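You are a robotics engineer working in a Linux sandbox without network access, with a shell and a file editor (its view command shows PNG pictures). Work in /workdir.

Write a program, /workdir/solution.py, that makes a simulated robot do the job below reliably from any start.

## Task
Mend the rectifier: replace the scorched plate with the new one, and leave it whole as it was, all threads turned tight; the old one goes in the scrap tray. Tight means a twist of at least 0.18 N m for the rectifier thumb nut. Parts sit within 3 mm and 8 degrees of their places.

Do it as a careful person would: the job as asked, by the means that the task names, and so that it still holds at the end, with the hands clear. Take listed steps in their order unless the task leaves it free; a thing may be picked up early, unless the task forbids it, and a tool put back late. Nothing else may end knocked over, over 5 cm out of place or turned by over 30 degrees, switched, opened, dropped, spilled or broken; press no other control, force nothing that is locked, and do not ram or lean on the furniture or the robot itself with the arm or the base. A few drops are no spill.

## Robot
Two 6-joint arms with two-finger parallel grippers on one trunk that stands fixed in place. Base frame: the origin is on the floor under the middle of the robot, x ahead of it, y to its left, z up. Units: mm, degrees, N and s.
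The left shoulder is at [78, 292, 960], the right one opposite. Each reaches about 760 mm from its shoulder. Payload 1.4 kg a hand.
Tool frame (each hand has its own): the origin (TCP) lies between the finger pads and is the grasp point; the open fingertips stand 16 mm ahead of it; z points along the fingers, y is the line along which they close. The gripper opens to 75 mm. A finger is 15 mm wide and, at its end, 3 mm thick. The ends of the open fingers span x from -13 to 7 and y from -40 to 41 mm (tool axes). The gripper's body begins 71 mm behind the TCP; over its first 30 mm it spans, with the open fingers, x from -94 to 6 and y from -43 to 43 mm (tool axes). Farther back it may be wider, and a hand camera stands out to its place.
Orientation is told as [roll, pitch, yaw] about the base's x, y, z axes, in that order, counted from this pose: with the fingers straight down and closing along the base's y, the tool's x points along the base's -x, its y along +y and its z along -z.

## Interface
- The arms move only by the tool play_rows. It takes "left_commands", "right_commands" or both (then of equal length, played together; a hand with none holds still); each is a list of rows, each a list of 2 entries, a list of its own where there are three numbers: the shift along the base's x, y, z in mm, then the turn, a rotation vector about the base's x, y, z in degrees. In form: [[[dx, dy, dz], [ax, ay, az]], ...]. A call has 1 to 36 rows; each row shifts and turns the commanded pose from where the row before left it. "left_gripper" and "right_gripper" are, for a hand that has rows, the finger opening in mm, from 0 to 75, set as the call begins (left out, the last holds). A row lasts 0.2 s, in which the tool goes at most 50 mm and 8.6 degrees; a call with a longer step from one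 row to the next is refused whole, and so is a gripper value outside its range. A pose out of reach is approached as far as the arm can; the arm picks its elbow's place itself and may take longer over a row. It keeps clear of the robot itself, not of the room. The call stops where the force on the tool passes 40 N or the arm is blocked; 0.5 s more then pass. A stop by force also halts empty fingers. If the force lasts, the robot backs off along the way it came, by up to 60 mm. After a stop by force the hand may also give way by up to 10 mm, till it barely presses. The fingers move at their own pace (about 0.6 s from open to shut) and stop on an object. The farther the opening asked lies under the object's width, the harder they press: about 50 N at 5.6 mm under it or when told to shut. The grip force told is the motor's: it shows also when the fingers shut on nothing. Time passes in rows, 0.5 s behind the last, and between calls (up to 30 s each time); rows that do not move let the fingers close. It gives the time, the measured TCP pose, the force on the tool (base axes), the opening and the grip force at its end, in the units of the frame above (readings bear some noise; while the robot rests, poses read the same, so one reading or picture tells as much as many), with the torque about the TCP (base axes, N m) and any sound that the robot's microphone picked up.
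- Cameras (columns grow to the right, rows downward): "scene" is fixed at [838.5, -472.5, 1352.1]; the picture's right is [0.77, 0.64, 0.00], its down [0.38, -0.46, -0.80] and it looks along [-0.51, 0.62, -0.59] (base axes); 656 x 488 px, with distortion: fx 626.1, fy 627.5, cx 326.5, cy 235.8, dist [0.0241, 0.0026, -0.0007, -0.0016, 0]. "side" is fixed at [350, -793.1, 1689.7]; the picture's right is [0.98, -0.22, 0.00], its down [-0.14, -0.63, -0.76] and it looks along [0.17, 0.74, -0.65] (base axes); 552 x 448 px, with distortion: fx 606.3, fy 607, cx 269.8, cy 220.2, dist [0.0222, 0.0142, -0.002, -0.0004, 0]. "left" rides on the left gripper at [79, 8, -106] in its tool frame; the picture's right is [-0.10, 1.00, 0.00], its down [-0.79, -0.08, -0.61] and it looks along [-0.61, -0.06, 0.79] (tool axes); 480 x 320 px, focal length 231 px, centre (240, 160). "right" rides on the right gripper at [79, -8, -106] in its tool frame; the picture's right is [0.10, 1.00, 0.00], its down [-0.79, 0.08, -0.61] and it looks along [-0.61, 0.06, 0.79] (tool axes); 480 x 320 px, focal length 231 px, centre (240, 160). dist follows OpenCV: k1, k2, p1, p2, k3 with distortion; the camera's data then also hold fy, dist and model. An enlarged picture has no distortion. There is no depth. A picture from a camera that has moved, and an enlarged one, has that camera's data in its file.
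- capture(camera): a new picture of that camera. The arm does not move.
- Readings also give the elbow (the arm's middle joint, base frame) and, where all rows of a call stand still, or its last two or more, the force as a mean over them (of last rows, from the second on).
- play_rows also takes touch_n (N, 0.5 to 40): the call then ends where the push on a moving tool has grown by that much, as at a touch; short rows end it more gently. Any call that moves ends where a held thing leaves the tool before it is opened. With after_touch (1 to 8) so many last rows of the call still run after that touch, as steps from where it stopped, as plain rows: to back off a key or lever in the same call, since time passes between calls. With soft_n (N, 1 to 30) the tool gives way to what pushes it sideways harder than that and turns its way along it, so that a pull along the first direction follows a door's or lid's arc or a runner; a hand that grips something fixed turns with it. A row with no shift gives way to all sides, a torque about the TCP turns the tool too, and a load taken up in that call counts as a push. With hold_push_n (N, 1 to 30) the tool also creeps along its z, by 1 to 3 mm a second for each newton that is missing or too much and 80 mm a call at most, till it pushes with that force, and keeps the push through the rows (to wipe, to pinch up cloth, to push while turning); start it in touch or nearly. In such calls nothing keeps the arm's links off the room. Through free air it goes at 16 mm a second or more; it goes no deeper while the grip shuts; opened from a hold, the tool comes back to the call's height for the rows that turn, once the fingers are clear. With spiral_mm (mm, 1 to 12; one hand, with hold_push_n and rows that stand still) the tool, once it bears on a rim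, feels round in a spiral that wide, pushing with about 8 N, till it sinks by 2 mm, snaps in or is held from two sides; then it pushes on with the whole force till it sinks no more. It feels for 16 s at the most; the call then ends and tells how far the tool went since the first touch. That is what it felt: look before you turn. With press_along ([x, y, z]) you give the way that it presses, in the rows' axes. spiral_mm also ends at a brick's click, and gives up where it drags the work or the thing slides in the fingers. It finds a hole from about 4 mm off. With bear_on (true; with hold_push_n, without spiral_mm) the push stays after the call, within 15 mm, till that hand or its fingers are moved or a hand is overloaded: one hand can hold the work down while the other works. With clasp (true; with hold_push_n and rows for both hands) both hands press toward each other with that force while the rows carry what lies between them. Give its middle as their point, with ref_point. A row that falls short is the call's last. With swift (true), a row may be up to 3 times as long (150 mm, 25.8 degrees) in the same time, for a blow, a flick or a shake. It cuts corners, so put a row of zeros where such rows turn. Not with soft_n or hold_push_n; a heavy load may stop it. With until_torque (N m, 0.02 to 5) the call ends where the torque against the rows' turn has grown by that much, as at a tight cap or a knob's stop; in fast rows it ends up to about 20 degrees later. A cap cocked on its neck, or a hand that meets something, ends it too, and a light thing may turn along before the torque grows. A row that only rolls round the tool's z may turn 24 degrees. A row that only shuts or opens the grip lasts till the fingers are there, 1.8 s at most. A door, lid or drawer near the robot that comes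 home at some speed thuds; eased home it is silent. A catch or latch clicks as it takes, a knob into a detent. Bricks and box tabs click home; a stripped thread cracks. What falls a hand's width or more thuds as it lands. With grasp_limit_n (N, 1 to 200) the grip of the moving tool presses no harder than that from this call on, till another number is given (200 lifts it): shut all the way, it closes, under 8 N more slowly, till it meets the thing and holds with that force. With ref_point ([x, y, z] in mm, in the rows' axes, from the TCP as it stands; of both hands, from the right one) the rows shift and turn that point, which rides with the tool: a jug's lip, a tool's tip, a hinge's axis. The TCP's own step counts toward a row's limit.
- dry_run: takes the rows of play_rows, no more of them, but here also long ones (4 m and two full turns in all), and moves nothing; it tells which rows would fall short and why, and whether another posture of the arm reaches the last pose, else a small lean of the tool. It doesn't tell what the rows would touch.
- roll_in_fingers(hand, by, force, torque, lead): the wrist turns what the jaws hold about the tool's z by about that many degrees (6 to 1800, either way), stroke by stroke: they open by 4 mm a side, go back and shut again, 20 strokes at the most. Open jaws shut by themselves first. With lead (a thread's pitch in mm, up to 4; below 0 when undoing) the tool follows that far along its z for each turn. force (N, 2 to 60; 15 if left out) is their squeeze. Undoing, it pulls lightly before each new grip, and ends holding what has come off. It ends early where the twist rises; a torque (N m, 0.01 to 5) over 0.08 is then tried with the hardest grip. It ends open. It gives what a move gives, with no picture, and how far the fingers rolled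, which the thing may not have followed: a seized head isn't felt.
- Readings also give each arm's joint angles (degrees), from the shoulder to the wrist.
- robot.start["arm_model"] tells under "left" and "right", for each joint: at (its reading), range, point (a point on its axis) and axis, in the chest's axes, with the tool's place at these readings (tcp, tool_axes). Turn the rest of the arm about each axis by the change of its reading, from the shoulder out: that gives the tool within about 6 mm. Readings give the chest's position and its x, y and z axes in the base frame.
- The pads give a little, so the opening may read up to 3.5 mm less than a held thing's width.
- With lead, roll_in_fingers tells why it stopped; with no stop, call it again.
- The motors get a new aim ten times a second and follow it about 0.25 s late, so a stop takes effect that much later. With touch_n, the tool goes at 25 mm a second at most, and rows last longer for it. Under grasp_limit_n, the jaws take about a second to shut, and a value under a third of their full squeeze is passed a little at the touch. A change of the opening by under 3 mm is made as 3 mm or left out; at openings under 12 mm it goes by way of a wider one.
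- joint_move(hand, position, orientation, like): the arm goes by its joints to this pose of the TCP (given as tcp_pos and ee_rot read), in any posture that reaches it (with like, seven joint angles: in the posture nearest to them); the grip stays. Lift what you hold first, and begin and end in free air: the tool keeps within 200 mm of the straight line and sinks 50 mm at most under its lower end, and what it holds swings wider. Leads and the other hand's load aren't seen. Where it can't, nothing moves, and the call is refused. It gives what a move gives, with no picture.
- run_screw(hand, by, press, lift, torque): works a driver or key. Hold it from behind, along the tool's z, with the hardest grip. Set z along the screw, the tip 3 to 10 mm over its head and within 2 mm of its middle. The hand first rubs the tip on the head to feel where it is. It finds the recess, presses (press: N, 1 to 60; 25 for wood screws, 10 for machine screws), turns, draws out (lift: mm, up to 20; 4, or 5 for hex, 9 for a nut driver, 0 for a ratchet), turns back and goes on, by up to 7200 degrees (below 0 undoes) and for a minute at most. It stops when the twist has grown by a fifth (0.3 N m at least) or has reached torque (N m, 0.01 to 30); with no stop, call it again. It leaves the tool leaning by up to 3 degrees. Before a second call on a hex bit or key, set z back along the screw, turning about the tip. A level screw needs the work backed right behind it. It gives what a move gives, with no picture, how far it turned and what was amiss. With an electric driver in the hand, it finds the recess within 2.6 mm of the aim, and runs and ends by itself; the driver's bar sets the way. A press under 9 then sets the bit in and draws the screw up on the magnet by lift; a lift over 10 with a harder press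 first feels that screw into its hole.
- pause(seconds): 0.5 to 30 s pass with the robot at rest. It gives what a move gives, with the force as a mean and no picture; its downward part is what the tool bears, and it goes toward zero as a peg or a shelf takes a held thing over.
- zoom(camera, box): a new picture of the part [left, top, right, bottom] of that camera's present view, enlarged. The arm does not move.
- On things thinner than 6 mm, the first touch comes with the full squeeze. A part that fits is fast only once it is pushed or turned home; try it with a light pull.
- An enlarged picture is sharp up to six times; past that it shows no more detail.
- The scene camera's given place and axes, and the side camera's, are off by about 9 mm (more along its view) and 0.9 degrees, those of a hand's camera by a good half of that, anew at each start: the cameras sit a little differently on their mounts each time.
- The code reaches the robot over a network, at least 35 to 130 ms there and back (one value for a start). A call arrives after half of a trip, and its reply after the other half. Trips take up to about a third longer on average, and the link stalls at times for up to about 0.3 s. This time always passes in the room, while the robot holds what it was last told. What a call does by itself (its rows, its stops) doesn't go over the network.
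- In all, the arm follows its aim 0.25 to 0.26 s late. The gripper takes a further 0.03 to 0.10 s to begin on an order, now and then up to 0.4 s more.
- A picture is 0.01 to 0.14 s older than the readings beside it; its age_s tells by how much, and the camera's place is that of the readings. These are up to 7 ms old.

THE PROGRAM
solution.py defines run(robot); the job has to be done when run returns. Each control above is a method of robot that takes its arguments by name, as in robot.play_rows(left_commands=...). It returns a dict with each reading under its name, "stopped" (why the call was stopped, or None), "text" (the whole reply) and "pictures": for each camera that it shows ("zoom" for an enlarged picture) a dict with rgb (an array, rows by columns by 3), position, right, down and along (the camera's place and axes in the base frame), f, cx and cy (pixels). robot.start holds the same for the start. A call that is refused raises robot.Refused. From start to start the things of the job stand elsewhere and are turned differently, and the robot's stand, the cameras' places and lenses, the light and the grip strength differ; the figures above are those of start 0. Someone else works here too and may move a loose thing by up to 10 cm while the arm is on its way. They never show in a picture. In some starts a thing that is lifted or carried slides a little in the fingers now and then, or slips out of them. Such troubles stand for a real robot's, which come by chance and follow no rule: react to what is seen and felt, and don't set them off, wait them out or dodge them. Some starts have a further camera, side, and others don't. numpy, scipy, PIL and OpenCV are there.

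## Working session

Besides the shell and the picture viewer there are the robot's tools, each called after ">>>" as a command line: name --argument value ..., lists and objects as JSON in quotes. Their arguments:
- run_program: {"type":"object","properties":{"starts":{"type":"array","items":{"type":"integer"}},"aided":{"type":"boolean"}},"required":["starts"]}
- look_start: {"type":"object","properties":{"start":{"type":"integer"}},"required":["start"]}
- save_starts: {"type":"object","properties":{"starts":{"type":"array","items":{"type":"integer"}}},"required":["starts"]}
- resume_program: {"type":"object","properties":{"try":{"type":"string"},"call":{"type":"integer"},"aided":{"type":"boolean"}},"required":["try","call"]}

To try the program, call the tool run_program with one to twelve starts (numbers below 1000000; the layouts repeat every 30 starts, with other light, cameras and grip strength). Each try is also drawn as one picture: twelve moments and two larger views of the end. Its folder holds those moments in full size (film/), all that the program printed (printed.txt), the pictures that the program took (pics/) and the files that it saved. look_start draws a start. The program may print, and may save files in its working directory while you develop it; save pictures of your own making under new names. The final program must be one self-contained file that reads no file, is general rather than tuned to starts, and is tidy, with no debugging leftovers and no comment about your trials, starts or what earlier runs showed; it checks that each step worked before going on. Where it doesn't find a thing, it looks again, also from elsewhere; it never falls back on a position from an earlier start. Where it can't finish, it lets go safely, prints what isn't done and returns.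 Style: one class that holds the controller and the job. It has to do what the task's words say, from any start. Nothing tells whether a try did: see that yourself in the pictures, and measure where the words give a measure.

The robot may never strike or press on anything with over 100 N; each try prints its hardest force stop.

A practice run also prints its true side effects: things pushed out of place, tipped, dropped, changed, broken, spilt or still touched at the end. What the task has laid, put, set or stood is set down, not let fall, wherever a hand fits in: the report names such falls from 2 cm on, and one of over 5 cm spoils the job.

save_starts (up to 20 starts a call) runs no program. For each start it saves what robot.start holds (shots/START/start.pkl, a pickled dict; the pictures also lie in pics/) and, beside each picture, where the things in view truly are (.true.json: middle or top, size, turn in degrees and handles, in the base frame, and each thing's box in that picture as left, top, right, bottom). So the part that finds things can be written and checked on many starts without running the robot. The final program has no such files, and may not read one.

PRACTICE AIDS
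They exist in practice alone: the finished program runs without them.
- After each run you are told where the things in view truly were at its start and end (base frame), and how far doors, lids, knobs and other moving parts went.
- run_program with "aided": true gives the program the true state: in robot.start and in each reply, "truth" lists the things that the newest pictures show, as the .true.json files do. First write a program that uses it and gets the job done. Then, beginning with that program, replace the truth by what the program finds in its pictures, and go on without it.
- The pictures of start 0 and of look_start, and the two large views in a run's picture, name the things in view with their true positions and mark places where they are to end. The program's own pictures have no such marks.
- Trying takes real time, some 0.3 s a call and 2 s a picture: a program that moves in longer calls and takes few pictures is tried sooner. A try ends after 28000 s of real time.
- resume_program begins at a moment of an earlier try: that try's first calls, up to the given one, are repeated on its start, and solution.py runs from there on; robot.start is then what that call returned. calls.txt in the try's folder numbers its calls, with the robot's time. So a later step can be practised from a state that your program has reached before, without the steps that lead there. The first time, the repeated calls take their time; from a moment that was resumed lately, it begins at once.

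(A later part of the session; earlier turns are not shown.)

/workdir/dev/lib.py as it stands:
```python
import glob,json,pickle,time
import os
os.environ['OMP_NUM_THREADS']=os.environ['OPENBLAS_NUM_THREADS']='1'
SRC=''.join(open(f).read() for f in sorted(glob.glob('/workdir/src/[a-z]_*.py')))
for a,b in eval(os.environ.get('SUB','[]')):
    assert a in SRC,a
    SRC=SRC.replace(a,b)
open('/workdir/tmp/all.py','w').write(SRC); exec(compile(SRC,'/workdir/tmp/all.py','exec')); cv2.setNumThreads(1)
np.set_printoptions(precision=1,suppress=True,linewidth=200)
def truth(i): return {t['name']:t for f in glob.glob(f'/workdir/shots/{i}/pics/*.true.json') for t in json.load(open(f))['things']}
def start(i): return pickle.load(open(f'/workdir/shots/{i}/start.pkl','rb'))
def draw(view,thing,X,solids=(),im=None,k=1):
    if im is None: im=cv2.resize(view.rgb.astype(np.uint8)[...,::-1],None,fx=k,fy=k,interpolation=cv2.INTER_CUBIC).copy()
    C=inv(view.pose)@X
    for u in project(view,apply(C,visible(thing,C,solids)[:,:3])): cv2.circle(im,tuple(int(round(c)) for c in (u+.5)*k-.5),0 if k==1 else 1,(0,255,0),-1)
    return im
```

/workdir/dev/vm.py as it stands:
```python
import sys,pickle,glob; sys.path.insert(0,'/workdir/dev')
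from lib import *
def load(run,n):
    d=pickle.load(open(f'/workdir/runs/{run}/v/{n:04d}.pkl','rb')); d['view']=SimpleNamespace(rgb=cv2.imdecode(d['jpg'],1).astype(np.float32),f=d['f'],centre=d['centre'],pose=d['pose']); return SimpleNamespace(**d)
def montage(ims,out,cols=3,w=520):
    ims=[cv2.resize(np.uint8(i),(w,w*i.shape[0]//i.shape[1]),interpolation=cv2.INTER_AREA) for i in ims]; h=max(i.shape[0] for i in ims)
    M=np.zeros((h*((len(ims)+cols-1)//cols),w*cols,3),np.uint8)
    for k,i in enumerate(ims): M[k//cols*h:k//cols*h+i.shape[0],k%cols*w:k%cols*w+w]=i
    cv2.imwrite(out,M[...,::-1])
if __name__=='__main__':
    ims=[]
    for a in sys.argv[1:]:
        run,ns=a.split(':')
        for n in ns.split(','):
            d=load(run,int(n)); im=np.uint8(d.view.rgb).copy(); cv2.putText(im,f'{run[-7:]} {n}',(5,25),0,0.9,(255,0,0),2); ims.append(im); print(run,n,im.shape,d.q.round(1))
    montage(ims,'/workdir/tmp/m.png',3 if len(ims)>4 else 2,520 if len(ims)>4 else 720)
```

```bash
cd /workdir; cat runs/024_start37/printed.txt | cut -c1-170 | head -330
```

```text
   0    0.0 prepare 
   1    4.2   find_stack 
   5    8.0     stack [511.1 180.8 723.6] d [-12.8  23.4 -20.5] fix [ 0. -0.  0.] yaw -42.8 (-1, 0, 1) q=0.95
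   7   13.7   stack [504.1 182.7 728.7] d [-7.   1.8  5.1] fix [ 0.  -0.1  0.2] yaw -42.5 (-1, 0, 1) q=0.95
   9   18.7   stack [502.7 183.3 730.1] d [-1.3  0.6  1.4] fix [ 0.2 -0.   0.2] yaw -42.9 (-1, 0, 1) q=0.94
  11   22.1   stack [502.4 182.5 732.1] d [-0.3 -0.8  2. ] fix [ 0.6  1.  -0.2] yaw -43.5 (-1, 0, 1) q=0.95
  11   22.1   find new plate
  13   25.4     bench new plate 100 False S[34. 30.  0.]y29 -> S[35.  19.7 22.6]y90 q=0.42
  14   25.4     bench new plate 100 True S[-106.4  -46.8    0. ]y29 -> S[-153.1   -2.9   18.4]y90 q=0.82
  14   25.4   find scrap tray
  16   29.2     bench scrap tray 100 True S[34.2 29.5  0. ]y29 -> S[162.2  32.5  -6.3]y103 q=0.49
  16   29.2   free_spot 30 50 ()
  18   32.8   < free_spot  -> S[  -4. -104.    0.]y0 
  19   36.4   calibrate_fingers 
  23   38.2   < calibrate_fingers  -> True 
  25   42.3   stack [501.6 183.5 732.6] d [-0.   0.7  1.6] fix [ 0.5 -0.8  0.3] yaw -43.2 (-1, 0, 1) q=0.94
  27   47.1   stack [501.1 184.1 733.5] d [-0.5  0.6  0.9] fix [ 0.  -0.4  0.3] yaw -43.2 (-1, 0, 1) q=0.95
  29   52.6   stack [500.8 184.4 734.1] d [-0.3  0.3  0.6] fix [ 0.2 -0.2  0.4] yaw -43.1 (-1, 0, 1) q=0.93
  29   52.6 take_apart 
  29   52.6   bring thumb nut park
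  29   52.6     take_off thumb nut
  29   52.6       unscrew 
  31   55.1         stack [500.4 183.4 734.4] d [-0.4 -1.   0.3] fix [ 0.3  0.5 -0.5] yaw -43.4 (-1, 0, 1) q=0.94
  31   55.1         < nut_arc  -> (-79.8,50.2) 
  33   58.4         stack [500.8 183.6 734.5] d [0.4 0.2 0.2] fix [-0.2 -0.2  0.1] yaw -43.3 (-1, 0, 1) q=0.92
  33   58.4         < see_on_stud view thumb nut -> S[  0.    0.  119.7]y-0 
  35   63.2         < settle S[ -3.2   2.4 124.7]y-37 2.0 -> None tip S[ -2.8   1.2 125. ]y-37 gap 44.1 F [-1.0, 0.5, 0.1] T -0.01
  36   67.4         < stroke -79.8 50.2 119.7 12.0 -> None tip S[ -1.3  -2.3 125.4]y93 gap 24.5 F [-1.9, 1.2, 0.3] T -0.05
  38   75.2         < stroke -79.8 50.2 120.1 0 -> None tip S[ -0.8  -3.3 126. ]y93 gap 24.1 F [-2.2, 0.3, -0.2] T -0.02
  40   83.1         < stroke -79.8 50.2 120.4 0 -> None tip S[ -1.2  -2.9 126.2]y93 gap 24.5 F [-2.0, 0.8, -0.2] T -0.05
  42   86.7         stack [500.3 184.  735. ] d [-0.5  0.3  0.4] fix [ 0.1 -0.2  0.3] yaw -43.2 (-1, 0, 1) q=0.91
  42   86.7         < see_on_stud view thumb nut -> S[  0.    0.  120.6]y0 
  43   92.0         < stroke -79.8 50.2 120.6 0 -> None tip S[ -0.2  -2.7 126.9]y92 gap 24.8 F [-0.2, -0.3, 0.0] T 0.0
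  45   99.8         < stroke -79.8 50.2 121.0 0 -> None tip S[ -0.2  -2.9 126.3]y92 gap 24.1 F [0.3, -0.7, -0.4] T -0.08
  47  107.6         < stroke -79.8 50.2 121.4 0 -> None tip S[ -0.1  -3.9 127.1]y93 gap 24.5 F [-1.6, -0.3, -0.1] T -0.09
  49  111.2         stack [500.3 184.2 735. ] d [0.  0.2 0. ] fix [-0.  -0.1  0.1] yaw -43.3 (-1, 0, 1) q=0.91
  49  111.2         < see_on_stud view thumb nut -> S[  0.    0.  121.2]y0 
  50  116.1         < stroke -79.8 50.2 121.2 0 -> None tip S[  0.1  -3.9 127.3]y93 gap 24.8 F [1.2, 0.0, -0.7] T -0.04
  52  124.0         < stroke -79.8 50.2 121.6 0 -> None tip S[ -0.2  -4.2 127.2]y93 gap 24.5 F [-0.8, -0.4, 0.7] T -0.1
  54  131.8         < stroke -79.8 50.2 122.0 0 -> None tip S[ -0.2  -4.9 125.9]y93 gap 24.5 F [-1.9, 1.4, 0.7] T -0.06
  56  135.3         stack [499.9 184.3 735.2] d [-0.4  0.1  0.2] fix [ 0.  -0.   0.6] yaw -43.3 (-1, 0, 1) q=0.92
  56  135.3         < see_on_stud view thumb nut -> S[  0.    0.  123.1]y0 
  57  140.4         < stroke -79.8 50.2 123.1 0 -> None tip S[  0.1  -3.7 128.3]y93 gap 24.8 F [0.3, -0.9, -0.7] T -0.03
  59  148.2         < stroke -79.8 50.2 123.5 0 -> None tip S[  0.   -3.6 128.6]y93 gap 24.8 F [0.0, -0.1, 0.2] T -0.06
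  61  156.0         < stroke -79.8 50.2 123.9 0 -> None tip S[  0.2  -4.1 129.1]y93 gap 24.1 F [-1.6, 0.8, 0.4] T -0.02
  63  159.6         stack [499.7 184.1 735.4] d [-0.3 -0.2  0.2] fix [-0.   0.1  0.7] yaw -43.4 (-1, 0, 1) q=0.91
  63  159.6         < see_on_stud view thumb nut -> S[  0.    0.  123.8]y0 
  64  164.6         < stroke -79.8 50.2 123.8 0 -> None tip S[ -0.1  -4.3 129.8]y93 gap 24.5 F [-1.6, 1.6, 0.4] T -0.07
  66  172.4         < stroke -79.8 50.2 124.2 0 -> None tip S[ -0.2  -3.3 129.3]y93 gap 24.8 F [-0.4, 0.3, -0.5] T -0.08
  68  180.3         < stroke -79.8 50.2 124.6 0 -> None tip S[ -0.1  -3.1 130.4]y93 gap 24.1 F [-1.1, 0.9, 0.2] T -0.06
  70  183.9         stack [499.6 184.4 735.4] d [-0.1  0.3  0.1] fix [-0.  -0.1  0.4] yaw -43.4 (-1, 0, 1) q=0.91
  70  183.9         < see_on_stud view thumb nut -> S[  0.   0. 125.]y-0 
  71  189.0         < stroke -79.8 50.2 125.0 0 -> None tip S[  0.1  -3.4 129.8]y93 gap 24.5 F [-1.0, 0.4, 0.3] T -0.08
  73  192.1         < comes_off 125.3 50.2 -> False tip S[  0.5  -3.5 129.8]y94 gap 24.5 F [-2.5, 1.5, -0.2] T 0.0
  75  199.9         < stroke -79.8 50.2 125.3 0 -> None tip S[  0.   -3.4 130.6]y93 gap 24.8 F [-1.0, 0.5, 0.6] T -0.05
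  76  201.7         < comes_off 125.7 50.2 -> True tip S[  0.1  -2.7 139.8]y94 gap 24.8 F [0.9, 0.1, -0.8] T 0.01
  77  203.5       < lift_off  -> None tip S[ -0.9  -2.9 150.9]y94 gap 24.8 F [0.0, -1.2, 0.1] T 0.0
  77  203.5     park thumb nut
  77  203.5       free_spot 17.7 25.7
  79  209.2       < free_spot  -> S[  -4. -104.    0.]y0 
  80  209.2       load [ 0.1 -0.1  0.7] [ 0.1 -0.7  0. ] q=0.71
  82  214.0       < release  -> None tip S[ -11.7 -102.7    6.2]y0 gap 47.9 F [-0.9, -1.3, 0.0] T -0.02
  84  215.6       bench thumb nut 12 True S[  -8.4 -102.8    1.7]y0 -> S[  -9.3 -102.2    2.7]y0 q=0.75
  84  215.6   bring pressure ring park
  84  215.6     take_off pressure ring
  86  219.8       stack [499.7 184.5 735.5] d [0.1 0.1 0. ] fix [-0.  -0.   0.4] yaw -43.3 (-1, 0, 1) q=0.94
  86  219.8       < see_on_stud view pressure ring -> S[  0.   0. 113.]y-0 
  88  222.4       stack [499.5 184.5 735.5] d [-0.2 -0.   0.1] fix [ 0.1 -0.   0.3] yaw -43.4 (-1, 0, 1) q=0.93
  90  226.1       < grasp pressure ring S[  0.    0.  111.5]y0 -> None tip S[ -4.6  -0.2 113.4]y0 gap 26.6 F [-1.4, 0.2, 0.5] T -0.01
  91  228.7       < lift_off  -> None tip S[ -5.4  -0.1 143.1]y0 gap 26.6 F [1.9, -0.6, -0.3] T -0.03
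  91  228.7     park pressure ring
  91  228.7       free_spot 19 27.0
  93  232.2       < free_spot  -> S[-84. -80.   0.]y0 
  94  232.2       load [ 0.7 -0.1  0.4] [-0.1  0.4 -0. ] q=0.82
  96  236.8       < release  -> None tip S[-92.9 -77.6   3.9]y0 gap 49.7 F [-1.9, 0.1, 0.6] T 0.04
  98  238.4       bench pressure ring 12 True S[-88.8 -78.5   2. ]y-0 -> S[-89.3 -77.7   2.2]y-0 q=0.82
  98  238.4   bring insulator park
  98  238.4     take_off insulator
 100  242.6       stack [499.6 184.9 735.5] d [ 0.1  0.5 -0.1] fix [ 0.  -0.3  0.4] yaw -43.3 (-1, 0, 1) q=0.94
 100  242.6       < see_on_stud view insulator -> S[  0.    0.  103.7]y0 
 102  245.5       stack [499.5 185.1 735.6] d [-0.1  0.2  0.2] fix [ 0.1 -0.1  0.1] yaw -43.2 (-1, 0, 1) q=0.94
 104  249.2       < grasp insulator S[  0.    0.  103.5]y-0 -> None tip S[ -4.   -0.6 104.5]y-0 gap 22.8 F [-1.5, 0.2, -0.4] T -0.02
 105  252.0       < lift_off  -> None tip S[ -3.5  -0.1 142.4]y-0 gap 22.8 F [1.8, -1.2, 0.3] T 0.02
 105  252.0     park insulator
 105  252.0       free_spot 17 25.0
 107  255.3       < free_spot  -> S[  44. -104.    0.]y0 
 108  255.3       load [ 1.2 -0.2  0.2] [ 0.1 -0.1 -0. ] q=0.70
 110  260.1       < release  -> None tip S[  37.3 -100.1    3.1]y0 gap 45.8 F [-0.6, 1.5, -0.3] T -0.01
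 112  261.7       bench insulator 12 True S[  41.7 -100.5    0.9]y0 -> S[ 40.  -99.2   2.9]y0 q=0.63
 112  261.7   bring red lug park
 112  261.7     take_off red lug
 114  265.9       stack [499.3 184.6 735.9] d [-0.2 -0.6  0.3] fix [ 0.   0.3 -0.4] yaw -43.3 (-1, 0, 1) q=0.95
 114  265.9       < see_on_stud view red lug -> S[ 0.   0.  97.9]y6 
 116  272.1       stack [498.6 183.5 736. ] d [-0.7 -1.   0.2] fix [0.4 0.6 0.5] yaw -43.6 (-1, 0, 1) q=0.94
 121  283.4       < settle S[ -2.6 -13.8  97.5]y6 1.5 -> None tip S[ -3.  -14.3  97.2]y6 gap 70.7 F [-0.9, -0.3, 0.0] T 0.0
 122  284.8       < grasp red lug S[ 0.   0.  95.5]y6 -> None tip S[ -3.3 -12.1  97.5]y6 gap 47.9 F [-0.2, -0.7, -0.2] T 0.0
 123  287.8       < lift_off  -> None tip S[ -3.6 -14.7 143.6]y6 gap 47.9 F [0.8, -0.9, -0.2] T -0.01
 123  287.8     park red lug
 123  287.8       free_spot 16 37.5
 125  291.2       < free_spot  -> S[ -52. -136.    0.]y0 
 126  291.2       load [-0.4  0.1  3.3] [ 1.2 -0.7 -1.3] q=0.81
 128  295.9       < release  -> None tip S[ -57.1 -136.2    4.2]y1 gap 71.0 F [-0.9, 1.2, 0.8] T -0.01
 130  297.4       bench red lug 12 True S[ -57.7 -123.1    4.9]y-0 -> S[ -59.3 -122.4    4.2]y-2 q=0.73
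 130  297.4   bring plate park
 130  297.4     take_off plate
 132  301.8       stack [498.9 183.8 736.3] d [0.3 0.3 0.3] fix [-0.2 -0.2  0.1] yaw -39.3 (-1, 0, 1) q=0.95
 132  301.8       < see_on_stud view plate -> S[ 0.  0. 88.]y-0 
 134  306.9       stack [498.8 184.3 736.6] d [-0.1  0.4  0.3] fix [ 0.  -0.2 -0. ] yaw -39.2 (-1, 0, 1) q=0.95
 136  311.3       < settle S[-4.  0. 89.]y-0 1.5 -> None tip S[-4.6 -0.5 88.3]y-0 gap 71.0 F [-1.9, 0.8, -1.1] T 0.01
 137  312.7       < grasp plate S[ 0.   0.  87.5]y-0 -> None tip S[-4.4  0.3 88.5]y-0 gap 48.6 F [-0.6, 0.7, -0.5] T 0.04
 138  316.1       < lift_off  -> None tip S[ -5.4  -0.2 141.7]y-0 gap 48.6 F [0.1, 0.5, -0.6] T -0.03
 138  316.1     park plate
 138  316.1       free_spot 30 38.0
 140  319.3       < free_spot  -> S[ 92. -96.   0.]y0 
 141  319.3       load [ 0.2 -0.2  1.3] [-0.7  0.   0.2] q=0.87
 143  324.2       < release  -> None tip S[ 86.8 -93.2   4.6]y0 gap 71.8 F [0.8, -1.0, 0.9] T 0.03
 145  325.8       bench plate 12 True S[ 90.6 -93.6   4.3]y0 -> S[ 90.9 -92.1   2.5]y0 q=0.94
 145  325.8   bring spacer park
 145  325.8     take_off spacer
 147  330.0       stack [499.1 184.7 736.6] d [0.4 0.4 0. ] fix [-0.2 -0.2 -0.2] yaw -43.4 None q=0.87
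 147  330.0       < see_on_stud view spacer -> S[ 0.   0.  80.5]y0 
 149  333.9       stack [498.9 185.  736.6] d [-0.2  0.4 -0. ] fix [ 0.  -0.2  0.3] yaw -43.1 None q=0.83
 152  340.5       < settle S[-4.   0.  82.3]y-0 1.5 -> None tip S[-3.6  0.4 82.5]y0 gap 37.8 F [-1.1, 0.7, 0.4] T 0.01
 153  341.5       < grasp spacer S[ 0.   0.  79.5]y-0 -> None tip S[-3.7 -0.2 82.7]y-0 gap 14.7 F [-0.6, 0.3, 0.6] T 0.01
 154  345.1       < lift_off  -> None tip S[ -4.8  -1.3 145.7]y-0 gap 14.7 F [-0.5, 0.6, -1.3] T 0.02
 154  345.1     park spacer
 154  345.1       free_spot 13 21.0
 156  348.7       < free_spot  -> S[  -4. -144.    0.]y0 
 157  348.7       load [ 1.2 -0.3 -0.3] [0.2 0.9 0. ] q=0.72
 159  354.2       < release  -> None tip S[ -10.5 -141.6    4.4]y-0 gap 37.4 F [-0.3, 1.1, -0.1] T -0.01
 161  355.7       bench spacer 12 True S[  -5.2 -142.2    1.4]y-0 -> S[  -6.9 -140.9    2.6]y-0 q=0.68
 161  355.7 scrap_old_plate 
 161  355.7   bring scorched plate scrap
 161  355.7     take_off scorched plate
 163  360.1       stack [499.3 184.7 736.9] d [ 0.4 -0.3  0.3] fix [-0.1  0.1  0.5] yaw -43.1 None q=0.90
 163  360.1       < see_on_stud view scorched plate -> S[ 0.  0. 72.]y-0 
 165  365.8       stack [499.1 184.6 736.8] d [-0.2 -0.1 -0.1] fix [0.1 0.1 0.4] yaw -43.1 None q=0.83
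 168  372.3       < settle S[-4. -0. 73.]y0 1.5 -> None tip S[-4.1  0.7 73.7]y-0 gap 71.8 F [-0.3, -0.1, -0.5] T 0.0
 169  373.8       < grasp scorched plate S[ 0.   0.  71.5]y0 -> None tip S[-4.6  0.1 73.4]y-0 gap 48.6 F [-2.6, 0.6, -0.1] T 0.02
 170  377.6       < lift_off  -> None tip S[ -5.2  -0.3 143. ]y-0 gap 48.6 F [-2.0, 0.3, -1.3] T 0.0
 170  377.6     scrap scorched plate
 170  377.6       < place_in_tray  -> S[157.1  26.6   7.5]y44 
 172  382.4       bench scrap tray 40 False S[160.6  30.   -7.2]y102 -> S[147.6  39.7  -7.3]y103 q=0.37
 172  382.4       find scrap tray
 174  386.0         bench scrap tray 100 False S[159.2  92.9   0. ]y28 -> S[140.6  26.7   5.5]y103 q=0.42
 175  386.0         bench scrap tray 100 False S[235.2 -47.9   0. ]y28 -> S[158.1  30.5   3.9]y103 q=0.38
 176  386.0         bench scrap tray 100 False S[18.4 16.9  0. ]y28 -> S[-4.9 94.6  5.7]y90 q=0.27
 177  386.0         bench scrap tray 100 False S[  94.4 -123.9    0. ]y28 -> S[183.1 -75.   -3.9]y104 q=0.25
 178  386.0         bench scrap tray 100 False S[ 83.2 233.7   0. ]y28 -> S[ 32.7 156.   -4.2]y90 q=0.18
 179  386.0         bench scrap tray 100 False S[-57.6 157.7   0. ]y28 -> S[ -3.5 151.1   4. ]y90 q=0.35
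 181  390.8         bench scrap tray 100 True S[219.  -20.3   0. ]y28 -> S[141.5  22.8   5.1]y103 q=0.76
 181  390.8       < place_in_tray  -> S[140.3  21.8  13.2]y44 
 183  394.5       bench scrap tray 40 True S[143.8  25.1   2.1]y103 -> S[143.2  25.    5.4]y103 q=0.56
 184  394.5       load [ 0.4 -0.2  0.7] [0.6 0.9 0.3] q=0.75
 184  394.5       < place_in_tray  -> S[142.8  24.7  12.3]y44 
 186  398.6       < release 62 -> None tip S[143.9  24.2  14.7]y44 gap 61.6 F [-3.6, 2.0, 0.4] T 0.0
 188  400.9       bench scorched plate 30 True S[144.1  24.8   6.2]y44 -> S[147.   25.4   5.9]y43 q=0.83
 188  400.9 fit_new_plate 
 188  400.9   bring new plate put_on
 188  400.9     pick_up new plate
 188  400.9       < way_to_grip new plate -> S[-149.2   -1.    13.7]y-1 
 190  407.1       bench new plate 25 True S[-149.2   -1.    13.7]y-1 -> S[-152.    -2.4   17.9]y-0 q=0.94
 190  407.1       < way_to_grip new plate -> S[-152.    -2.4   17.9]y-0 
 193  413.6       < settle S[-156.    -2.3   19.4]y-0 1.5 -> None tip S[-155.1   -1.3   19.6]y-0 gap 71.8 F [0.1, -0.1, 0.2] T 0.01
 194  415.0       < grasp new plate S[-152.    -2.4   17.9]y-0 -> None tip S[-155.1   -1.3   19.7]y-0 gap 48.6 F [0.1, -0.3, 0.6] T -0.01
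 194  415.0     put_on new plate
 196  419.1       stack [498.7 183.5 736.9] d [-0.4 -1.1  0.2] fix [ 0.1  0.6 -0.7] yaw -43.6 (-1, 0, 1) q=0.94
 197  419.1       load [-0.8 -0.2  0. ] [0.8 0.2 0.2] q=0.89
 199  424.3       < settle S[ -3.2   0.1 142.5]y-0 1.0 -> None tip S[ -3.6   0.2 141.7]y0 gap 48.6 F [-1.0, -0.6, -0.2] T -0.02
 200  426.3       < lower 129.0 None (0,0) -> True tip S[ -2.8   0.8 132. ]y0 gap 48.6 F [-0.2, -0.2, -0.5] T 0.0
 201  428.3       < lower 117.6 None (0,0) 4 -> True tip S[ -3.    1.2 120.4]y-0 gap 48.6 F [-0.3, 0.2, -0.1] T -0.04
 202  430.2       < lower 106.2 None (0,0) 4 -> True tip S[ -3.2   0.6 108.2]y-0 gap 48.6 F [-1.4, 0.1, -0.2] T -0.04
 203  432.0       < lower 94.8 None (0,0) 4 -> True tip S[-3.4  0.6 97.8]y-0 gap 48.6 F [-1.2, 1.0, -0.1] T 0.0
 204  434.0       < lower 83.4 None (0,0) 4 -> True tip S[-3.4  0.3 84.8]y-0 gap 48.6 F [-2.6, 1.2, -0.2] T 0.0
 205  435.8       < lower 72.0 None (0,0) 4 -> True tip S[-3.7 -0.2 73.1]y-0 gap 48.6 F [-1.8, -0.2, 1.5] T -0.03
 206  436.8       < release  -> None tip S[-3.8 -0.  73.2]y-0 gap 71.8 F [-1.5, -1.0, 0.2] T -0.01
 208  438.3       stack [498.3 183.3 737.7] d [-0.4 -0.2  0.7] fix [ 0.3  0.1 -0.6] yaw -43.6 (-1, 0, 1) q=0.94
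 208  438.3       < see_on_stud view new plate -> S[ 0.   0.  72.1]y0 
 208  438.3 put_together 
 208  438.3   bring spacer put_on
 208  438.3     pick_up spacer
 208  438.3       < way_to_grip spacer -> S[  -4.7 -139.3   -0. ]y0 
 210  446.8       bench spacer 25 True S[  -4.7 -139.3   -0. ]y0 -> S[  -5.1 -139.9    0.6]y0 q=0.67
 210  446.8       < way_to_grip spacer -> S[  -4.8 -139.9    0.2]y0 
 213  453.2       < settle S[  -8.8 -139.9    3. ]y0 1.5 -> None tip S[  -7.8 -139.5    3.6]y0 gap 37.8 F [-1.3, 0.3, -0.2] T 0.0
 214  454.1       < grasp spacer S[  -4.8 -139.9    0.2]y0 -> None tip S[  -7.7 -139.5    3.7]y0 gap 14.7 F [-0.6, 0.6, 0.3] T -0.01
 214  454.1     put_on spacer
 216  458.4       stack [498.4 184.  737.7] d [0.1 0.7 0.1] fix [-0.1 -0.4 -0.3] yaw -43.6 (-1, 0, 1) q=0.94
 217  458.4       load [-1.7 -0.2  0.1] [-0.2  0.6 -0. ] q=0.76
 221  467.9       < settle S[ -2.3   0.2 143.7]y0 1.0 -> None tip S[ -3.6  -0.4 143.2]y0 gap 14.7 F [-1.5, 0.5, -1.4] T 0.04
 222  469.9       < lower 129.0 None (0,0) -> True tip S[ -2.5   0.9 132. ]y-0 gap 14.7 F [-0.5, -0.3, 0.1] T -0.02
 223  471.9       < lower 116.8 None (0,0) 4 -> True tip S[ -1.8   0.8 120.3]y-0 gap 14.7 F [-1.1, 0.8, -0.4] T 0.0
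 224  473.8       < lower 104.5 None (0,0) 4 -> True tip S[ -2.    0.  105.8]y-0 gap 14.7 F [-1.4, 0.3, -0.1] T 0.02
 225  475.6       < lower 92.2 None (0,0) 4 -> True tip S[-1.5  1.1 94.1]y-0 gap 14.7 F [-1.6, 0.5, -0.2] T 0.03
 226  477.4       < lower 80.0 None (0,0) 4 -> True tip S[-1.2  0.9 82.8]y-0 gap 14.7 F [0.7, -0.8, 1.2] T 0.01
 227  478.4       < release  -> None tip S[ 0.3  1.6 83.2]y-0 gap 37.4 F [1.2, 0.0, 0.5] T 0.02
 229  479.9       stack [498.3 183.9 738. ] d [-0.1 -0.   0.2] fix [ 0.1 -0.  -0.6] yaw -43.6 (-1, 0, 1) q=0.92
 229  479.9       < see_on_stud view spacer -> S[ 0.   0.  80.8]y0 
 229  479.9   bring plate put_on
 229  479.9     pick_up plate
 229  479.9       < way_to_grip plate -> S[ 99.4 -84.3  -0.4]y5 
 231  485.8       bench plate 25 True S[ 99.4 -84.3  -0.4]y5 -> S[ 97.5 -84.7   1. ]y5 q=0.93
 231  485.8       < way_to_grip plate -> S[ 98.1 -84.7   0.4]y5 
 234  492.5       < settle S[ 94.1 -85.    1.9]y5 1.5 -> None tip S[ 94.4 -83.9   1.9]y5 gap 71.8 F [-1.6, 1.0, 0.3] T 0.0
 235  494.0       < grasp plate S[ 98.1 -84.7   0.4]y5 -> None tip S[ 94.4 -83.7   2. ]y5 gap 48.6 F [-1.0, 0.3, -0.2] T 0.01
 235  494.0     put_on plate
 237  498.2       stack [498.7 184.4 738.1] d [0.3 0.4 0.2] fix [-0.2 -0.2 -1. ] yaw -43.6 (-1, 0, 1) q=0.93
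 238  498.2       load [-1.7 -0.1  0.1] [-0.1  0.1 -0.2] q=0.89
 241  505.6       < settle S[ -2.3   0.2 142.4]y0 1.0 -> None tip S[ -1.8  -0.2 142.2]y0 gap 48.6 F [-1.4, 0.3, 0.2] T -0.01
 242  507.5       < lower 129.0 None (0,0) -> True tip S[ -2.4  -0.3 131.1]y0 gap 48.6 F [-1.2, 0.2, -0.6] T 0.04
 243  509.5       < lower 115.3 None (0,0) 4 -> True tip S[ -2.4   0.4 117.3]y0 gap 48.6 F [-0.6, -0.4, -0.4] T 0.02
 244  511.5       < lower 101.7 None (0,0) 4 -> True tip S[ -2.4   0.1 104.9]y0 gap 48.6 F [-1.4, 0.4, 0.3] T -0.02
 245  513.5       < lower 88.0 None (0,0) 4 -> True tip S[-2.7  0.2 90.1]y0 gap 48.6 F [-0.4, 0.0, -0.8] T 0.03
 246  514.4       < release  -> None tip S[-2.7  0.3 90.2]y0 gap 71.8 F [-0.9, 1.1, 0.6] T 0.01
 248  516.0       stack [498.9 184.8 738.1] d [0.2 0.4 0. ] fix [-0.1 -0.2 -0.4] yaw -43.6 (-1, 0, 1) q=0.93
 248  516.0       < see_on_stud view plate -> S[ 0.  0. 88.]y0 
 248  516.0   bring red lug put_on
 248  516.0     pick_up red lug
 248  516.0       < way_to_grip red lug -> S[ -56.  -123.4   -0.4]y-2 
 250  523.8       bench red lug 25 True S[ -56.  -123.4   -0.4]y-2 -> S[ -55.8 -125.2    1.4]y-2 q=0.82
 250  523.8       < way_to_grip red lug -> S[ -54.9 -125.2    0.6]y-2 
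 253  530.8       < settle S[ -59.4 -138.6    2.6]y-2 1.5 -> None tip S[ -60. -138.    3.]y-2 gap 71.8 F [0.9, 0.2, 0.0] T 0.0
 254  532.3       < grasp red lug S[ -54.9 -125.2    0.6]y-2 -> None tip S[ -58.6 -137.2    3.2]y-2 gap 47.6 F [0.4, -0.1, -0.3] T -0.01
 254  532.3     put_on red lug
 256  536.5       stack [498.8 184.9 738.1] d [-0.   0.2 -0. ] fix [ 0.  -0.1  0.1] yaw -43.6 (-1, 0, 1) q=0.94
 257  536.5       load [-1.1 -0.4  1. ] [-0.5 -0.2  0.1] q=0.82
 261  546.1       < settle S[ -2.9 -13.1 142. ]y-0 1.0 -> None tip S[ -1.9 -13.3 143.7]y-0 gap 47.6 F [-0.1, 0.0, -0.4] T 0.0
 262  548.3       < lower 129.0 None (0,0) -> True tip S[ -2.8 -13.4 131. ]y-0 gap 47.6 F [-1.1, -0.4, -0.2] T 0.0
 263  550.0       < lower 118.0 None (0,0) 4 -> True tip S[ -3.  -13.3 120.1]y-0 gap 47.6 F [-1.1, 0.4, 0.1] T 0.03
 264  552.0       < lower 107.0 None (0,0) 4 -> True tip S[ -3.6 -13.4 108.5]y0 gap 47.6 F [-1.0, 0.1, -0.6] T 0.03
 265  553.8       < lower 96.0 None (0,0) 4 -> True tip S[ -3.2 -13.4  97.6]y-0 gap 47.6 F [-1.2, 0.2, -0.3] T 0.02
 266  554.8       < release  -> None tip S[ -3.2 -13.2  97.7]y-0 gap 70.7 F [-1.6, 0.2, -0.3] T 0.02
 268  556.3       stack [498.8 184.7 738.1] d [-0.1 -0.3  0. ] fix [ 0.   0.1 -0.2] yaw -43.6 (-1, 0, 1) q=0.91
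 268  556.3       < see_on_stud view red lug -> S[ 0.   0.  99.3]y1 
 268  556.3   bring insulator put_on
 268  556.3     pick_up insulator
 268  556.3       < way_to_grip insulator -> S[ 42.8 -98.2  -1.3]y15 
 270  565.6       bench insulator 25 True S[ 42.8 -98.2  -1.3]y15 -> S[ 42.  -99.1   0.9]y15 q=0.69
 270  565.6       < way_to_grip insulator -> S[ 42.6 -99.    0.4]y15 
 273  571.9       < settle S[  38.7 -100.1    2.4]y15 1.5 -> None tip S[ 38.5 -99.5   2.7]y15 gap 45.8 F [-2.2, 0.6, 0.2] T -0.02
 274  572.9       < grasp insulator S[ 42.6 -99.    0.4]y15 -> None tip S[ 38.6 -99.6   2.7]y15 gap 22.0 F [-0.1, -0.3, 1.4] T 0.06
 274  572.9     put_on insulator
 276  577.1       stack [499.1 184.4 738.3] d [ 0.4 -0.3  0.2] fix [-0.1  0.2  0.1] yaw -43.6 (-1, 0, 1) q=0.93
 277  577.1       load [-2.   0.1  1.4] [-0.4  1.8  0. ] q=0.74
 279  582.4       < settle S[ -2.   -0.1 141.6]y-0 1.0 -> None tip S[ -2.1   0.5 141. ]y0 gap 22.0 F [-1.1, -0.6, -0.5] T 0.0
 280  584.4       < lower 129.0 None (0,0) -> True tip S[ -2.6  -0.4 130. ]y0 gap 22.0 F [-1.5, 0.0, 0.3] T 0.01
 281  586.4       < lower 116.5 None (0,0) 4 -> True tip S[ -2.6  -0.8 118.3]y-0 gap 22.0 F [-1.6, -0.4, 0.0] T -0.02
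 282  588.4       < lower 104.0 None (0,0) 4 -> True tip S[ -3.2   0.1 105.5]y0 gap 22.0 F [0.3, 0.2, 1.9] T -0.01
 283  589.3       < release  -> None tip S[ -3.2   0.  105.5]y0 gap 45.8 F [0.4, 0.2, 0.4] T -0.01
 285  590.9       stack [499.1 184.4 738.4] d [-0.1  0.   0.1] fix [ 0.  -0.  -0.5] yaw -43.6 (-1, 0, 1) q=0.93
 285  590.9       < see_on_stud view insulator -> S[  0.    0.  104.2]y-0 
 285  590.9   bring pressure ring put_on
 285  590.9     pick_up pressure ring
 285  590.9       < way_to_grip pressure ring -> S[-87.2 -77.7  -2. ]y0 
 287  596.6       bench pressure ring 25 True S[-87.2 -77.7  -2. ]y0 -> S[-86.6 -79.4   0.3]y0 q=0.78
 287  596.6       < way_to_grip pressure ring -> S[-86.5 -79.4   0.1]y0 
 290  602.9       < settle S[-90.5 -79.4   2.1]y0 1.5 -> None tip S[-90.9 -80.6   1.8]y-0 gap 50.0 F [-0.4, -0.1, 0.5] T 0.02
 291  604.3       < grasp pressure ring S[-86.5 -79.4   0.1]y0 -> None tip S[-90.7 -80.7   1.9]y-0 gap 26.6 F [-1.0, 0.5, -1.0] T 0.02
 291  604.3     put_on pressure ring
 293  608.5       stack [499.1 184.5 738.4] d [-0.   0.1  0. ] fix [-0.  -0.1 -0.1] yaw -43.6 (-1, 0, 1) q=0.93
 294  608.5       load [-0.1 -0.2  0.7] [0.  0.4 0. ] q=0.78
 298  618.1       < settle S[ -3.9   0.2 142.3]y-0 1.0 -> None tip S[ -4.6   0.7 141.2]y0 gap 26.6 F [-2.4, -0.1, -1.4] T 0.03
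 299  620.1       < lower 129.0 None (0,0) -> True tip S[ -3.5   1.4 132.5]y0 gap 26.6 F [0.8, -0.3, -0.2] T 0.0
 300  621.9       < lower 120.5 None (0,0) 4 -> True tip S[ -4.2   1.1 123.8]y0 gap 26.6 F [-0.1, -0.2, 0.0] T -0.01
 301  623.7       < lower 112.0 None (0,0) 4 -> True tip S[ -3.7   0.6 115. ]y0 gap 26.6 F [-1.9, 0.4, -0.2] T 0.02
 302  624.6       < release  -> None tip S[ -3.6   0.7 115. ]y0 gap 49.7 F [-1.5, 0.5, -0.3] T 0.02
 304  626.2       stack [499.1 184.4 738.4] d [ 0.1 -0.1 -0. ] fix [-0.   0.1 -0.3] yaw -43.6 (-1, 0, 1) q=0.93
 304  626.2       < see_on_stud view pressure ring -> S[  0.    0.  111.8]y-0 
 304  626.2   bring thumb nut put_on
 304  626.2     pick_up thumb nut
 304  626.2       < way_to_grip thumb nut -> S[  -6.9 -102.    -1.9]y0 
 306  631.8       bench thumb nut 25 True S[  -6.9 -102.    -1.9]y0 -> S[  -7.8 -101.8    1.2]y0 q=0.72
 306  631.8       < way_to_grip thumb nut -> S[  -7.1 -101.9    0.5]y0 
 309  638.1       < settle S[ -11.1 -101.9    5.5]y0 1.5 -> None tip S[ -11.2 -101.8    5.9]y-0 gap 46.5 F [-0.6, 0.5, -0.3] T 0.01
 310  639.1       < grasp thumb nut S[  -7.1 -101.9    0.5]y0 -> None tip S[ -11.3 -101.4    5.7]y0 gap 24.8 F [-1.5, 0.7, 0.0] T 0.03
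 310  639.1     put_on thumb nut
 310  639.1       < nut_arc  -> (-79.8,50.2) 
 312  645.1       stack [499.6 185.9 738.5] d [0.5 1.5 0.2] fix [-0.3 -0.6  0.3] yaw -43.6 (-1, 0, 1) q=0.93
 313  645.1       load [-0.6 -0.1  0.3] [ 0.1  0.2 -0. ] q=0.76
 316  652.4       < settle S[ -1.   -3.2 145.7]y74 1.0 -> None tip S[ -0.5  -2.7 145.8]y74 gap 24.8 F [0.9, -1.3, -0.1] T 0.01
 317  654.5       < lower 129.0 30.2 (0,0) -> True tip S[ -1.6  -3.1 134. ]y74 gap 24.8 F [0.0, 1.0, 0.8] T -0.04
 318  655.9       < lower 126.0 30.2 (0,0) 4 -> True tip S[ -1.4  -3.4 131.1]y74 gap 24.8 F [-3.1, 1.1, -1.3] T -0.02
 319  656.9       < release  -> None tip S[ -0.9  -3.3 131.5]y74 gap 47.9 F [0.0, -0.4, -0.1] T 0.0
 321  658.4       stack [499.8 186.2 738.6] d [0.2 0.3 0. ] fix [-0.1 -0.2 -0.1] yaw -43.6 (-1, 0, 1) q=0.93
 321  658.4       < see_on_stud view thumb nut -> S[  0.    0.  126.4]y-0 
 321  658.4 screw_on 
 321  658.4   < nut_arc  -> (-79.5,50.5) 
 323  661.7   stack [500.  184.9 738.5] d [ 0.2 -1.3 -0.1] fix [-0.1  0.7 -0. ] yaw -43.6 (-1, 0, 1) q=0.94
 323  661.7   < see_on_stud view thumb nut -> S[  0.    0.  127.5]y0 
 325  666.4   < settle S[  0.3  -4.  132.5]y94 2.0 -> None tip S[  0.5  -3.2 134.1]y94 gap 43.8 F [1.0, 0.2, 0.7] T 0.0
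 326  671.0   < stroke 50.5 -79.5 127.5 2.5 -> None tip S[ -4.9   3.3 133.6]y-35 gap 24.1 F [-1.3, 0.3, 0.6] T 0.01
 329  678.1   < settle S[  0.3  -4.  132.2]y94 2.0 -> None tip S[ -1.   -2.7 132.4]y94 gap 44.4 F [-2.5, 0.0, -0.5] T -0.01
 330  682.4   < stroke 50.5 -79.5 127.2 2.5 -> None tip S[ -4.1   2.1 132.2]y-35 gap 24.8 F [-0.4, 0.0, -3.2] T 0.07
 332  686.0   stack [499.3 184.2 738.6] d [-0.7 -0.7  0.1] fix [0.3 0.3 0.2] yaw -43.6 (-1, 0, 1) q=0.94
 332  686.0   < see_on_stud view thumb nut -> S[  0.    0.  125.7]y0 
 334  690.5   < settle S[  0.3  -4.  130.7]y94 2.0 -> None tip S[  1.2  -4.6 132.3]y94 gap 43.8 F [-0.5, 0.8, 0.0] T -0.03
 335  695.1   < stroke 50.5 -79.5 125.7 2.5 -> None tip S[ -5.3   4.  132. ]y-35 gap 24.5 F [0.6, 0.0, -0.3] T 0.05
 337  703.0   < stroke 50.5 -79.5 125.3 2.5 -> None tip S[ -3.1   2.1 129.5]y-35 gap 24.1 F [-0.7, -1.8, -3.4] T 0.06
 339  706.6   stack [499.  183.9 738.7] d [-0.3 -0.3  0.1] fix [0.1 0.2 0.5] yaw -43.6 (-1, 0, 1) q=0.93
 339  706.6   < see_on_stud view thumb nut -> S[  0.    0.  125.8]y0 
 340  712.7   < stroke 50.5 -79.5 125.8 2.5 -> None tip S[ -2.1   2.1 130.6]y-35 gap 24.8 F [1.2, 0.2, -1.4] T 0.02
 345  724.4   < settle S[  0.3  -4.  130.5]y94 2.0 -> None tip S[  0.5  -3.9 130.7]y94 gap 43.8 F [-0.5, 0.6, 0.4] T 0.03
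 346  729.4   < stroke 50.5 -79.5 125.5 2.5 -> None tip S[ -4.4   2.8 130.5]y-35 gap 24.8 F [0.0, 0.3, -2.6] T 0.06
 348  733.1   stack [499.  184.2 738.8] d [0.  0.2 0. ] fix [-0.1 -0.1  0.2] yaw -43.6 (-1, 0, 1) q=0.93
 348  733.1   < see_on_stud view thumb nut -> S[  0.    0.  125.2]y0 
 349  738.4   < stroke 50.5 -79.5 125.2 2.5 -> None tip S[ -4.2   2.2 129.7]y-35 gap 24.1 F [0.2, -0.2, -0.8] T 0.04
 351  746.2   < stroke 50.5 -79.5 124.9 2.5 -> None tip S[ -2.5   1.  130. ]y-35 gap 24.5 F [-1.3, -0.2, -0.4] T 0.02
 353  749.8   stack [498.8 183.9 738.8] d [-0.2 -0.3  0. ] fix [0.1 0.2 0.1] yaw -43.6 (-1, 0, 1) q=0.93
 353  749.8   < see_on_stud view thumb nut -> S[  0.    0.  124.7]y0 
 354  754.9   < stroke 50.5 -79.5 124.7 2.5 -> None tip S[ -2.5   1.  129.3]y-35 gap 24.8 F [0.7, -0.9, -2.0] T 0.04
 356  762.8   < stroke 50.5 -79.5 124.3 2.5 -> None tip S[ -3.    1.8 129.4]y-35 gap 24.1 F [0.5, 0.4, -0.2] T 0.01
 358  766.5   stack [498.9 183.7 738.7] d [ 0.  -0.2 -0.1] fix [ 0.   0.1 -0.6] yaw -43.6 (-1, 0, 1) q=0.93
 358  766.5   < see_on_stud view thumb nut -> S[  0.    0.  123.3]y-0 
 359  771.6   < stroke 50.5 -79.5 123.3 2.5 -> None tip S[ -4.3   2.7 127.7]y-35 gap 24.5 F [1.2, -0.1, 0.7] T 0.04
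 361  779.5   < stroke 50.5 -79.5 122.9 2.5 -> None tip S[ -4.5   2.4 127.6]y-35 gap 24.8 F [0.6, -0.6, -3.0] T 0.02
 363  783.1   stack [498.9 183.5 738.6] d [ 0.  -0.1 -0.1] fix [ 0.   0.1 -0.4] yaw -43.6 (-1, 0, 1) q=0.93
 363  783.1   < see_on_stud view thumb nut -> S[  0.    0.  122.6]y0 
 363  783.1   tighten 122.6 50.5 -79.5
 365  787.0     twist 0.07 aim 72.1 is 72.8 tip S[ -1.7  -3.3 126.9]y73 gap 24.5 F [-0.1, 1.4, 1.9] T 0.07
 366  789.0     twist 0.04 aim 50.1 is 50.9 tip S[ -3.1  -3.  126.8]y51 gap 24.5 F [-0.5, 0.5, 1.2] T 0.04
 367  791.0     twist 0.05 aim 28.1 is 28.9 tip S[ -3.9  -2.  126.7]y29 gap 24.5 F [-1.7, 1.9, 1.4] T 0.06
 368  793.0     twist 0.03 aim 6.1 is 6.8 tip S[ -4.4  -0.6 126.6]y7 gap 24.5 F [0.7, 0.4, 0.4] T 0.03
 369  795.0     twist 0.06 aim -15.9 is -15.1 tip S[ -4.5   1.5 126.7]y-15 gap 24.5 F [-1.7, 0.2, -0.7] T 0.05
 370  797.0     twist 0.03 aim -35.9 is -35.1 tip S[ -3.8   2.7 126.5]y-35 gap 24.5 F [-1.1, -1.0, 0.4] T 0.02
 371  798.3   < tighten  -> False 
 372  801.9   tighten 122.2 50.5 -79.5
 374  804.9     twist 0.04 aim 72.1 is 72.9 tip S[ -1.3  -3.  127.8]y73 gap 24.1 F [0.6, 0.1, 1.8] T 0.04
 375  806.9     twist 0.02 aim 50.1 is 50.8 tip S[ -2.4  -2.1 127.5]y51 gap 24.1 F [-1.0, 1.1, 1.7] T 0.02
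 376  808.9     twist 0.01 aim 28.1 is 28.6 tip S[ -3.3  -1.3 127.2]y29 gap 24.1 F [1.1, 1.4, 2.6] T 0.02
 377  810.9     twist 0.02 aim 6.1 is 6.8 tip S[ -3.5  -0.7 127.2]y7 gap 24.1 F [0.5, 0.5, 0.8] T 0.02
```

```bash
cd /workdir; python dev/vm.py 024_start38:163 024_start41:139 024_start46:165 024_start37:126; for s in 38 41 46; do grep -B12 -m1 "XX park red" runs/024_start$s/printed.txt | cut -c1-170; done
```

```text
024_start38 163 (320, 480, 3) [ 25.6  25.   97.4  40.5  83.5 -20.8]
024_start41 139 (320, 480, 3) [ 34.   36.3  79.1  44.1  82.8 -10.8]
024_start46 165 (320, 480, 3) [48.9 23.2 97.3 36.7 89.3  1.1]
024_start37 126 (320, 480, 3) [ 23.4  12.6 113.   32.5  80.3 -17.2]
 150  325.4   bring red lug park
 150  325.4     take_off red lug
 152  329.8       stack [552.9 136.  739.9] d [ 0.1  0.5 -0.1] fix [-0.1 -0.2  0.1] yaw -45.6 (-1, 0, 1) q=0.95
 152  329.8       < see_on_stud view red lug -> S[ 0.   0.  95.2]y3 
 154  336.1       stack [553.4 135.9 739. ] d [ 0.6 -0.2 -0.8] fix [-0.2  0.   0.1] yaw -45.4 (-1, 0, 1) q=0.93
 158  345.0       < settle S[ -3.3 -13.7  97.5]y3 1.5 -> None tip S[ -2.6 -14.1  97.8]y3 gap 70.6 F [-1.0, -0.3, -0.4] T 0.0
 159  346.7       < grasp red lug S[ 0.   0.  95.5]y3 -> None tip S[ -2.7 -13.8  97.8]y3 gap 48.2 F [0.0, -0.3, -0.5] T -0.01
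 160  349.8       < lift_off  -> None tip S[ -3.2 -14.2 143.4]y3 gap 48.2 F [0.4, -0.2, -1.1] T 0.01
 160  349.8     park red lug
 160  349.8       free_spot 16 37.5
 162  353.2       < free_spot  -> S[ -60. -144.    0.]y0 
 163  353.2       load [-0.6  0.  -0.3] [0. 0. 0.] q=0.46
 163  353.2     XX park red lug RuntimeError('the red lug has shifted in the fingers') tip S[ -81.2 -103.   121.4]y-0 gap 48.2 F [1.1, -0.6, 0.3] T 0.0
 129  293.8       bench insulator 12 True S[ -53.4 -126.1    1.3]y-0 -> S[ -52.2 -125.1    0.3]y-0 q=0.79
 129  293.8   bring red lug park
 129  293.8     take_off red lug
 131  298.1       stack [511.4 112.4 737.8] d [ 0.1 -0.1  0.1] fix [-0.   0.   0.3] yaw -44.9 (-1, 0, 1) q=0.93
 131  298.1       < see_on_stud view red lug -> S[ 0.  0. 96.]y-0 
 133  303.9       stack [511.3 112.  737.7] d [-0.1 -0.3 -0.2] fix [0.1 0.2 0.3] yaw -45.0 (-1, 0, 1) q=0.91
 135  307.6       < grasp red lug S[ 0.   0.  95.5]y-0 -> None tip S[ -4.6 -12.7  97.1]y-0 gap 48.2 F [-2.1, -0.1, 0.2] T -0.01
 136  310.7       < lift_off  -> None tip S[ -6.4 -13.5 141.3]y-0 gap 48.2 F [0.5, 0.1, -0.8] T 0.01
 136  310.7     park red lug
 136  310.7       free_spot 16 37.5
 138  313.9       < free_spot  -> S[  36. -104.    0.]y0 
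 139  313.9       load [0.5 0.  0.4] [0. 0. 0.] q=0.42
 139  313.9     XX park red lug RuntimeError('the red lug has shifted in the fingers') tip S[   0.4 -101.6  124.2]y-0 gap 48.2 F [-0.1, 0.4, 0.2] T 0.0
 155  315.6       bench insulator 12 True S[ 68.2 -88.9   4. ]y0 -> S[ 70.5 -88.8   2.3]y0 q=0.68
 155  315.6   bring red lug park
 155  315.6     take_off red lug
 157  319.6       stack [398.   69.6 739. ] d [0.4 0.  0.3] fix [-0.2  0.  -0.4] yaw -45.2 (-1, 0, 1) q=0.91
 157  319.6       < see_on_stud view red lug -> S[ 0.   0.  98.6]y0 
 159  325.8       stack [397.7  69.7 739.3] d [-0.3  0.1  0.4] fix [ 0.2 -0.  -0.2] yaw -45.3 (-1, 0, 1) q=0.88
 161  330.0       < grasp red lug S[ 0.   0.  95.5]y0 -> None tip S[ -4.2 -13.9  97.9]y0 gap 48.0 F [-0.3, 0.8, 0.9] T 0.02
 162  333.0       < lift_off  -> None tip S[ -3.6 -13.4 147.8]y0 gap 48.0 F [-0.6, -0.2, 0.2] T 0.02
 162  333.0     park red lug
 162  333.0       free_spot 16 37.5
 164  336.3       < free_spot  -> S[  36. -136.    0.]y0 
 165  336.3       load [ 0.3  0.  -0.4] [0. 0. 0.] q=0.37
 165  336.3     XX park red lug RuntimeError('the red lug has shifted in the fingers') tip S[   2.7 -102.5  130.1]y-0 gap 48.0 F [0.7, -1.5, 0.6] T 0.01
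```

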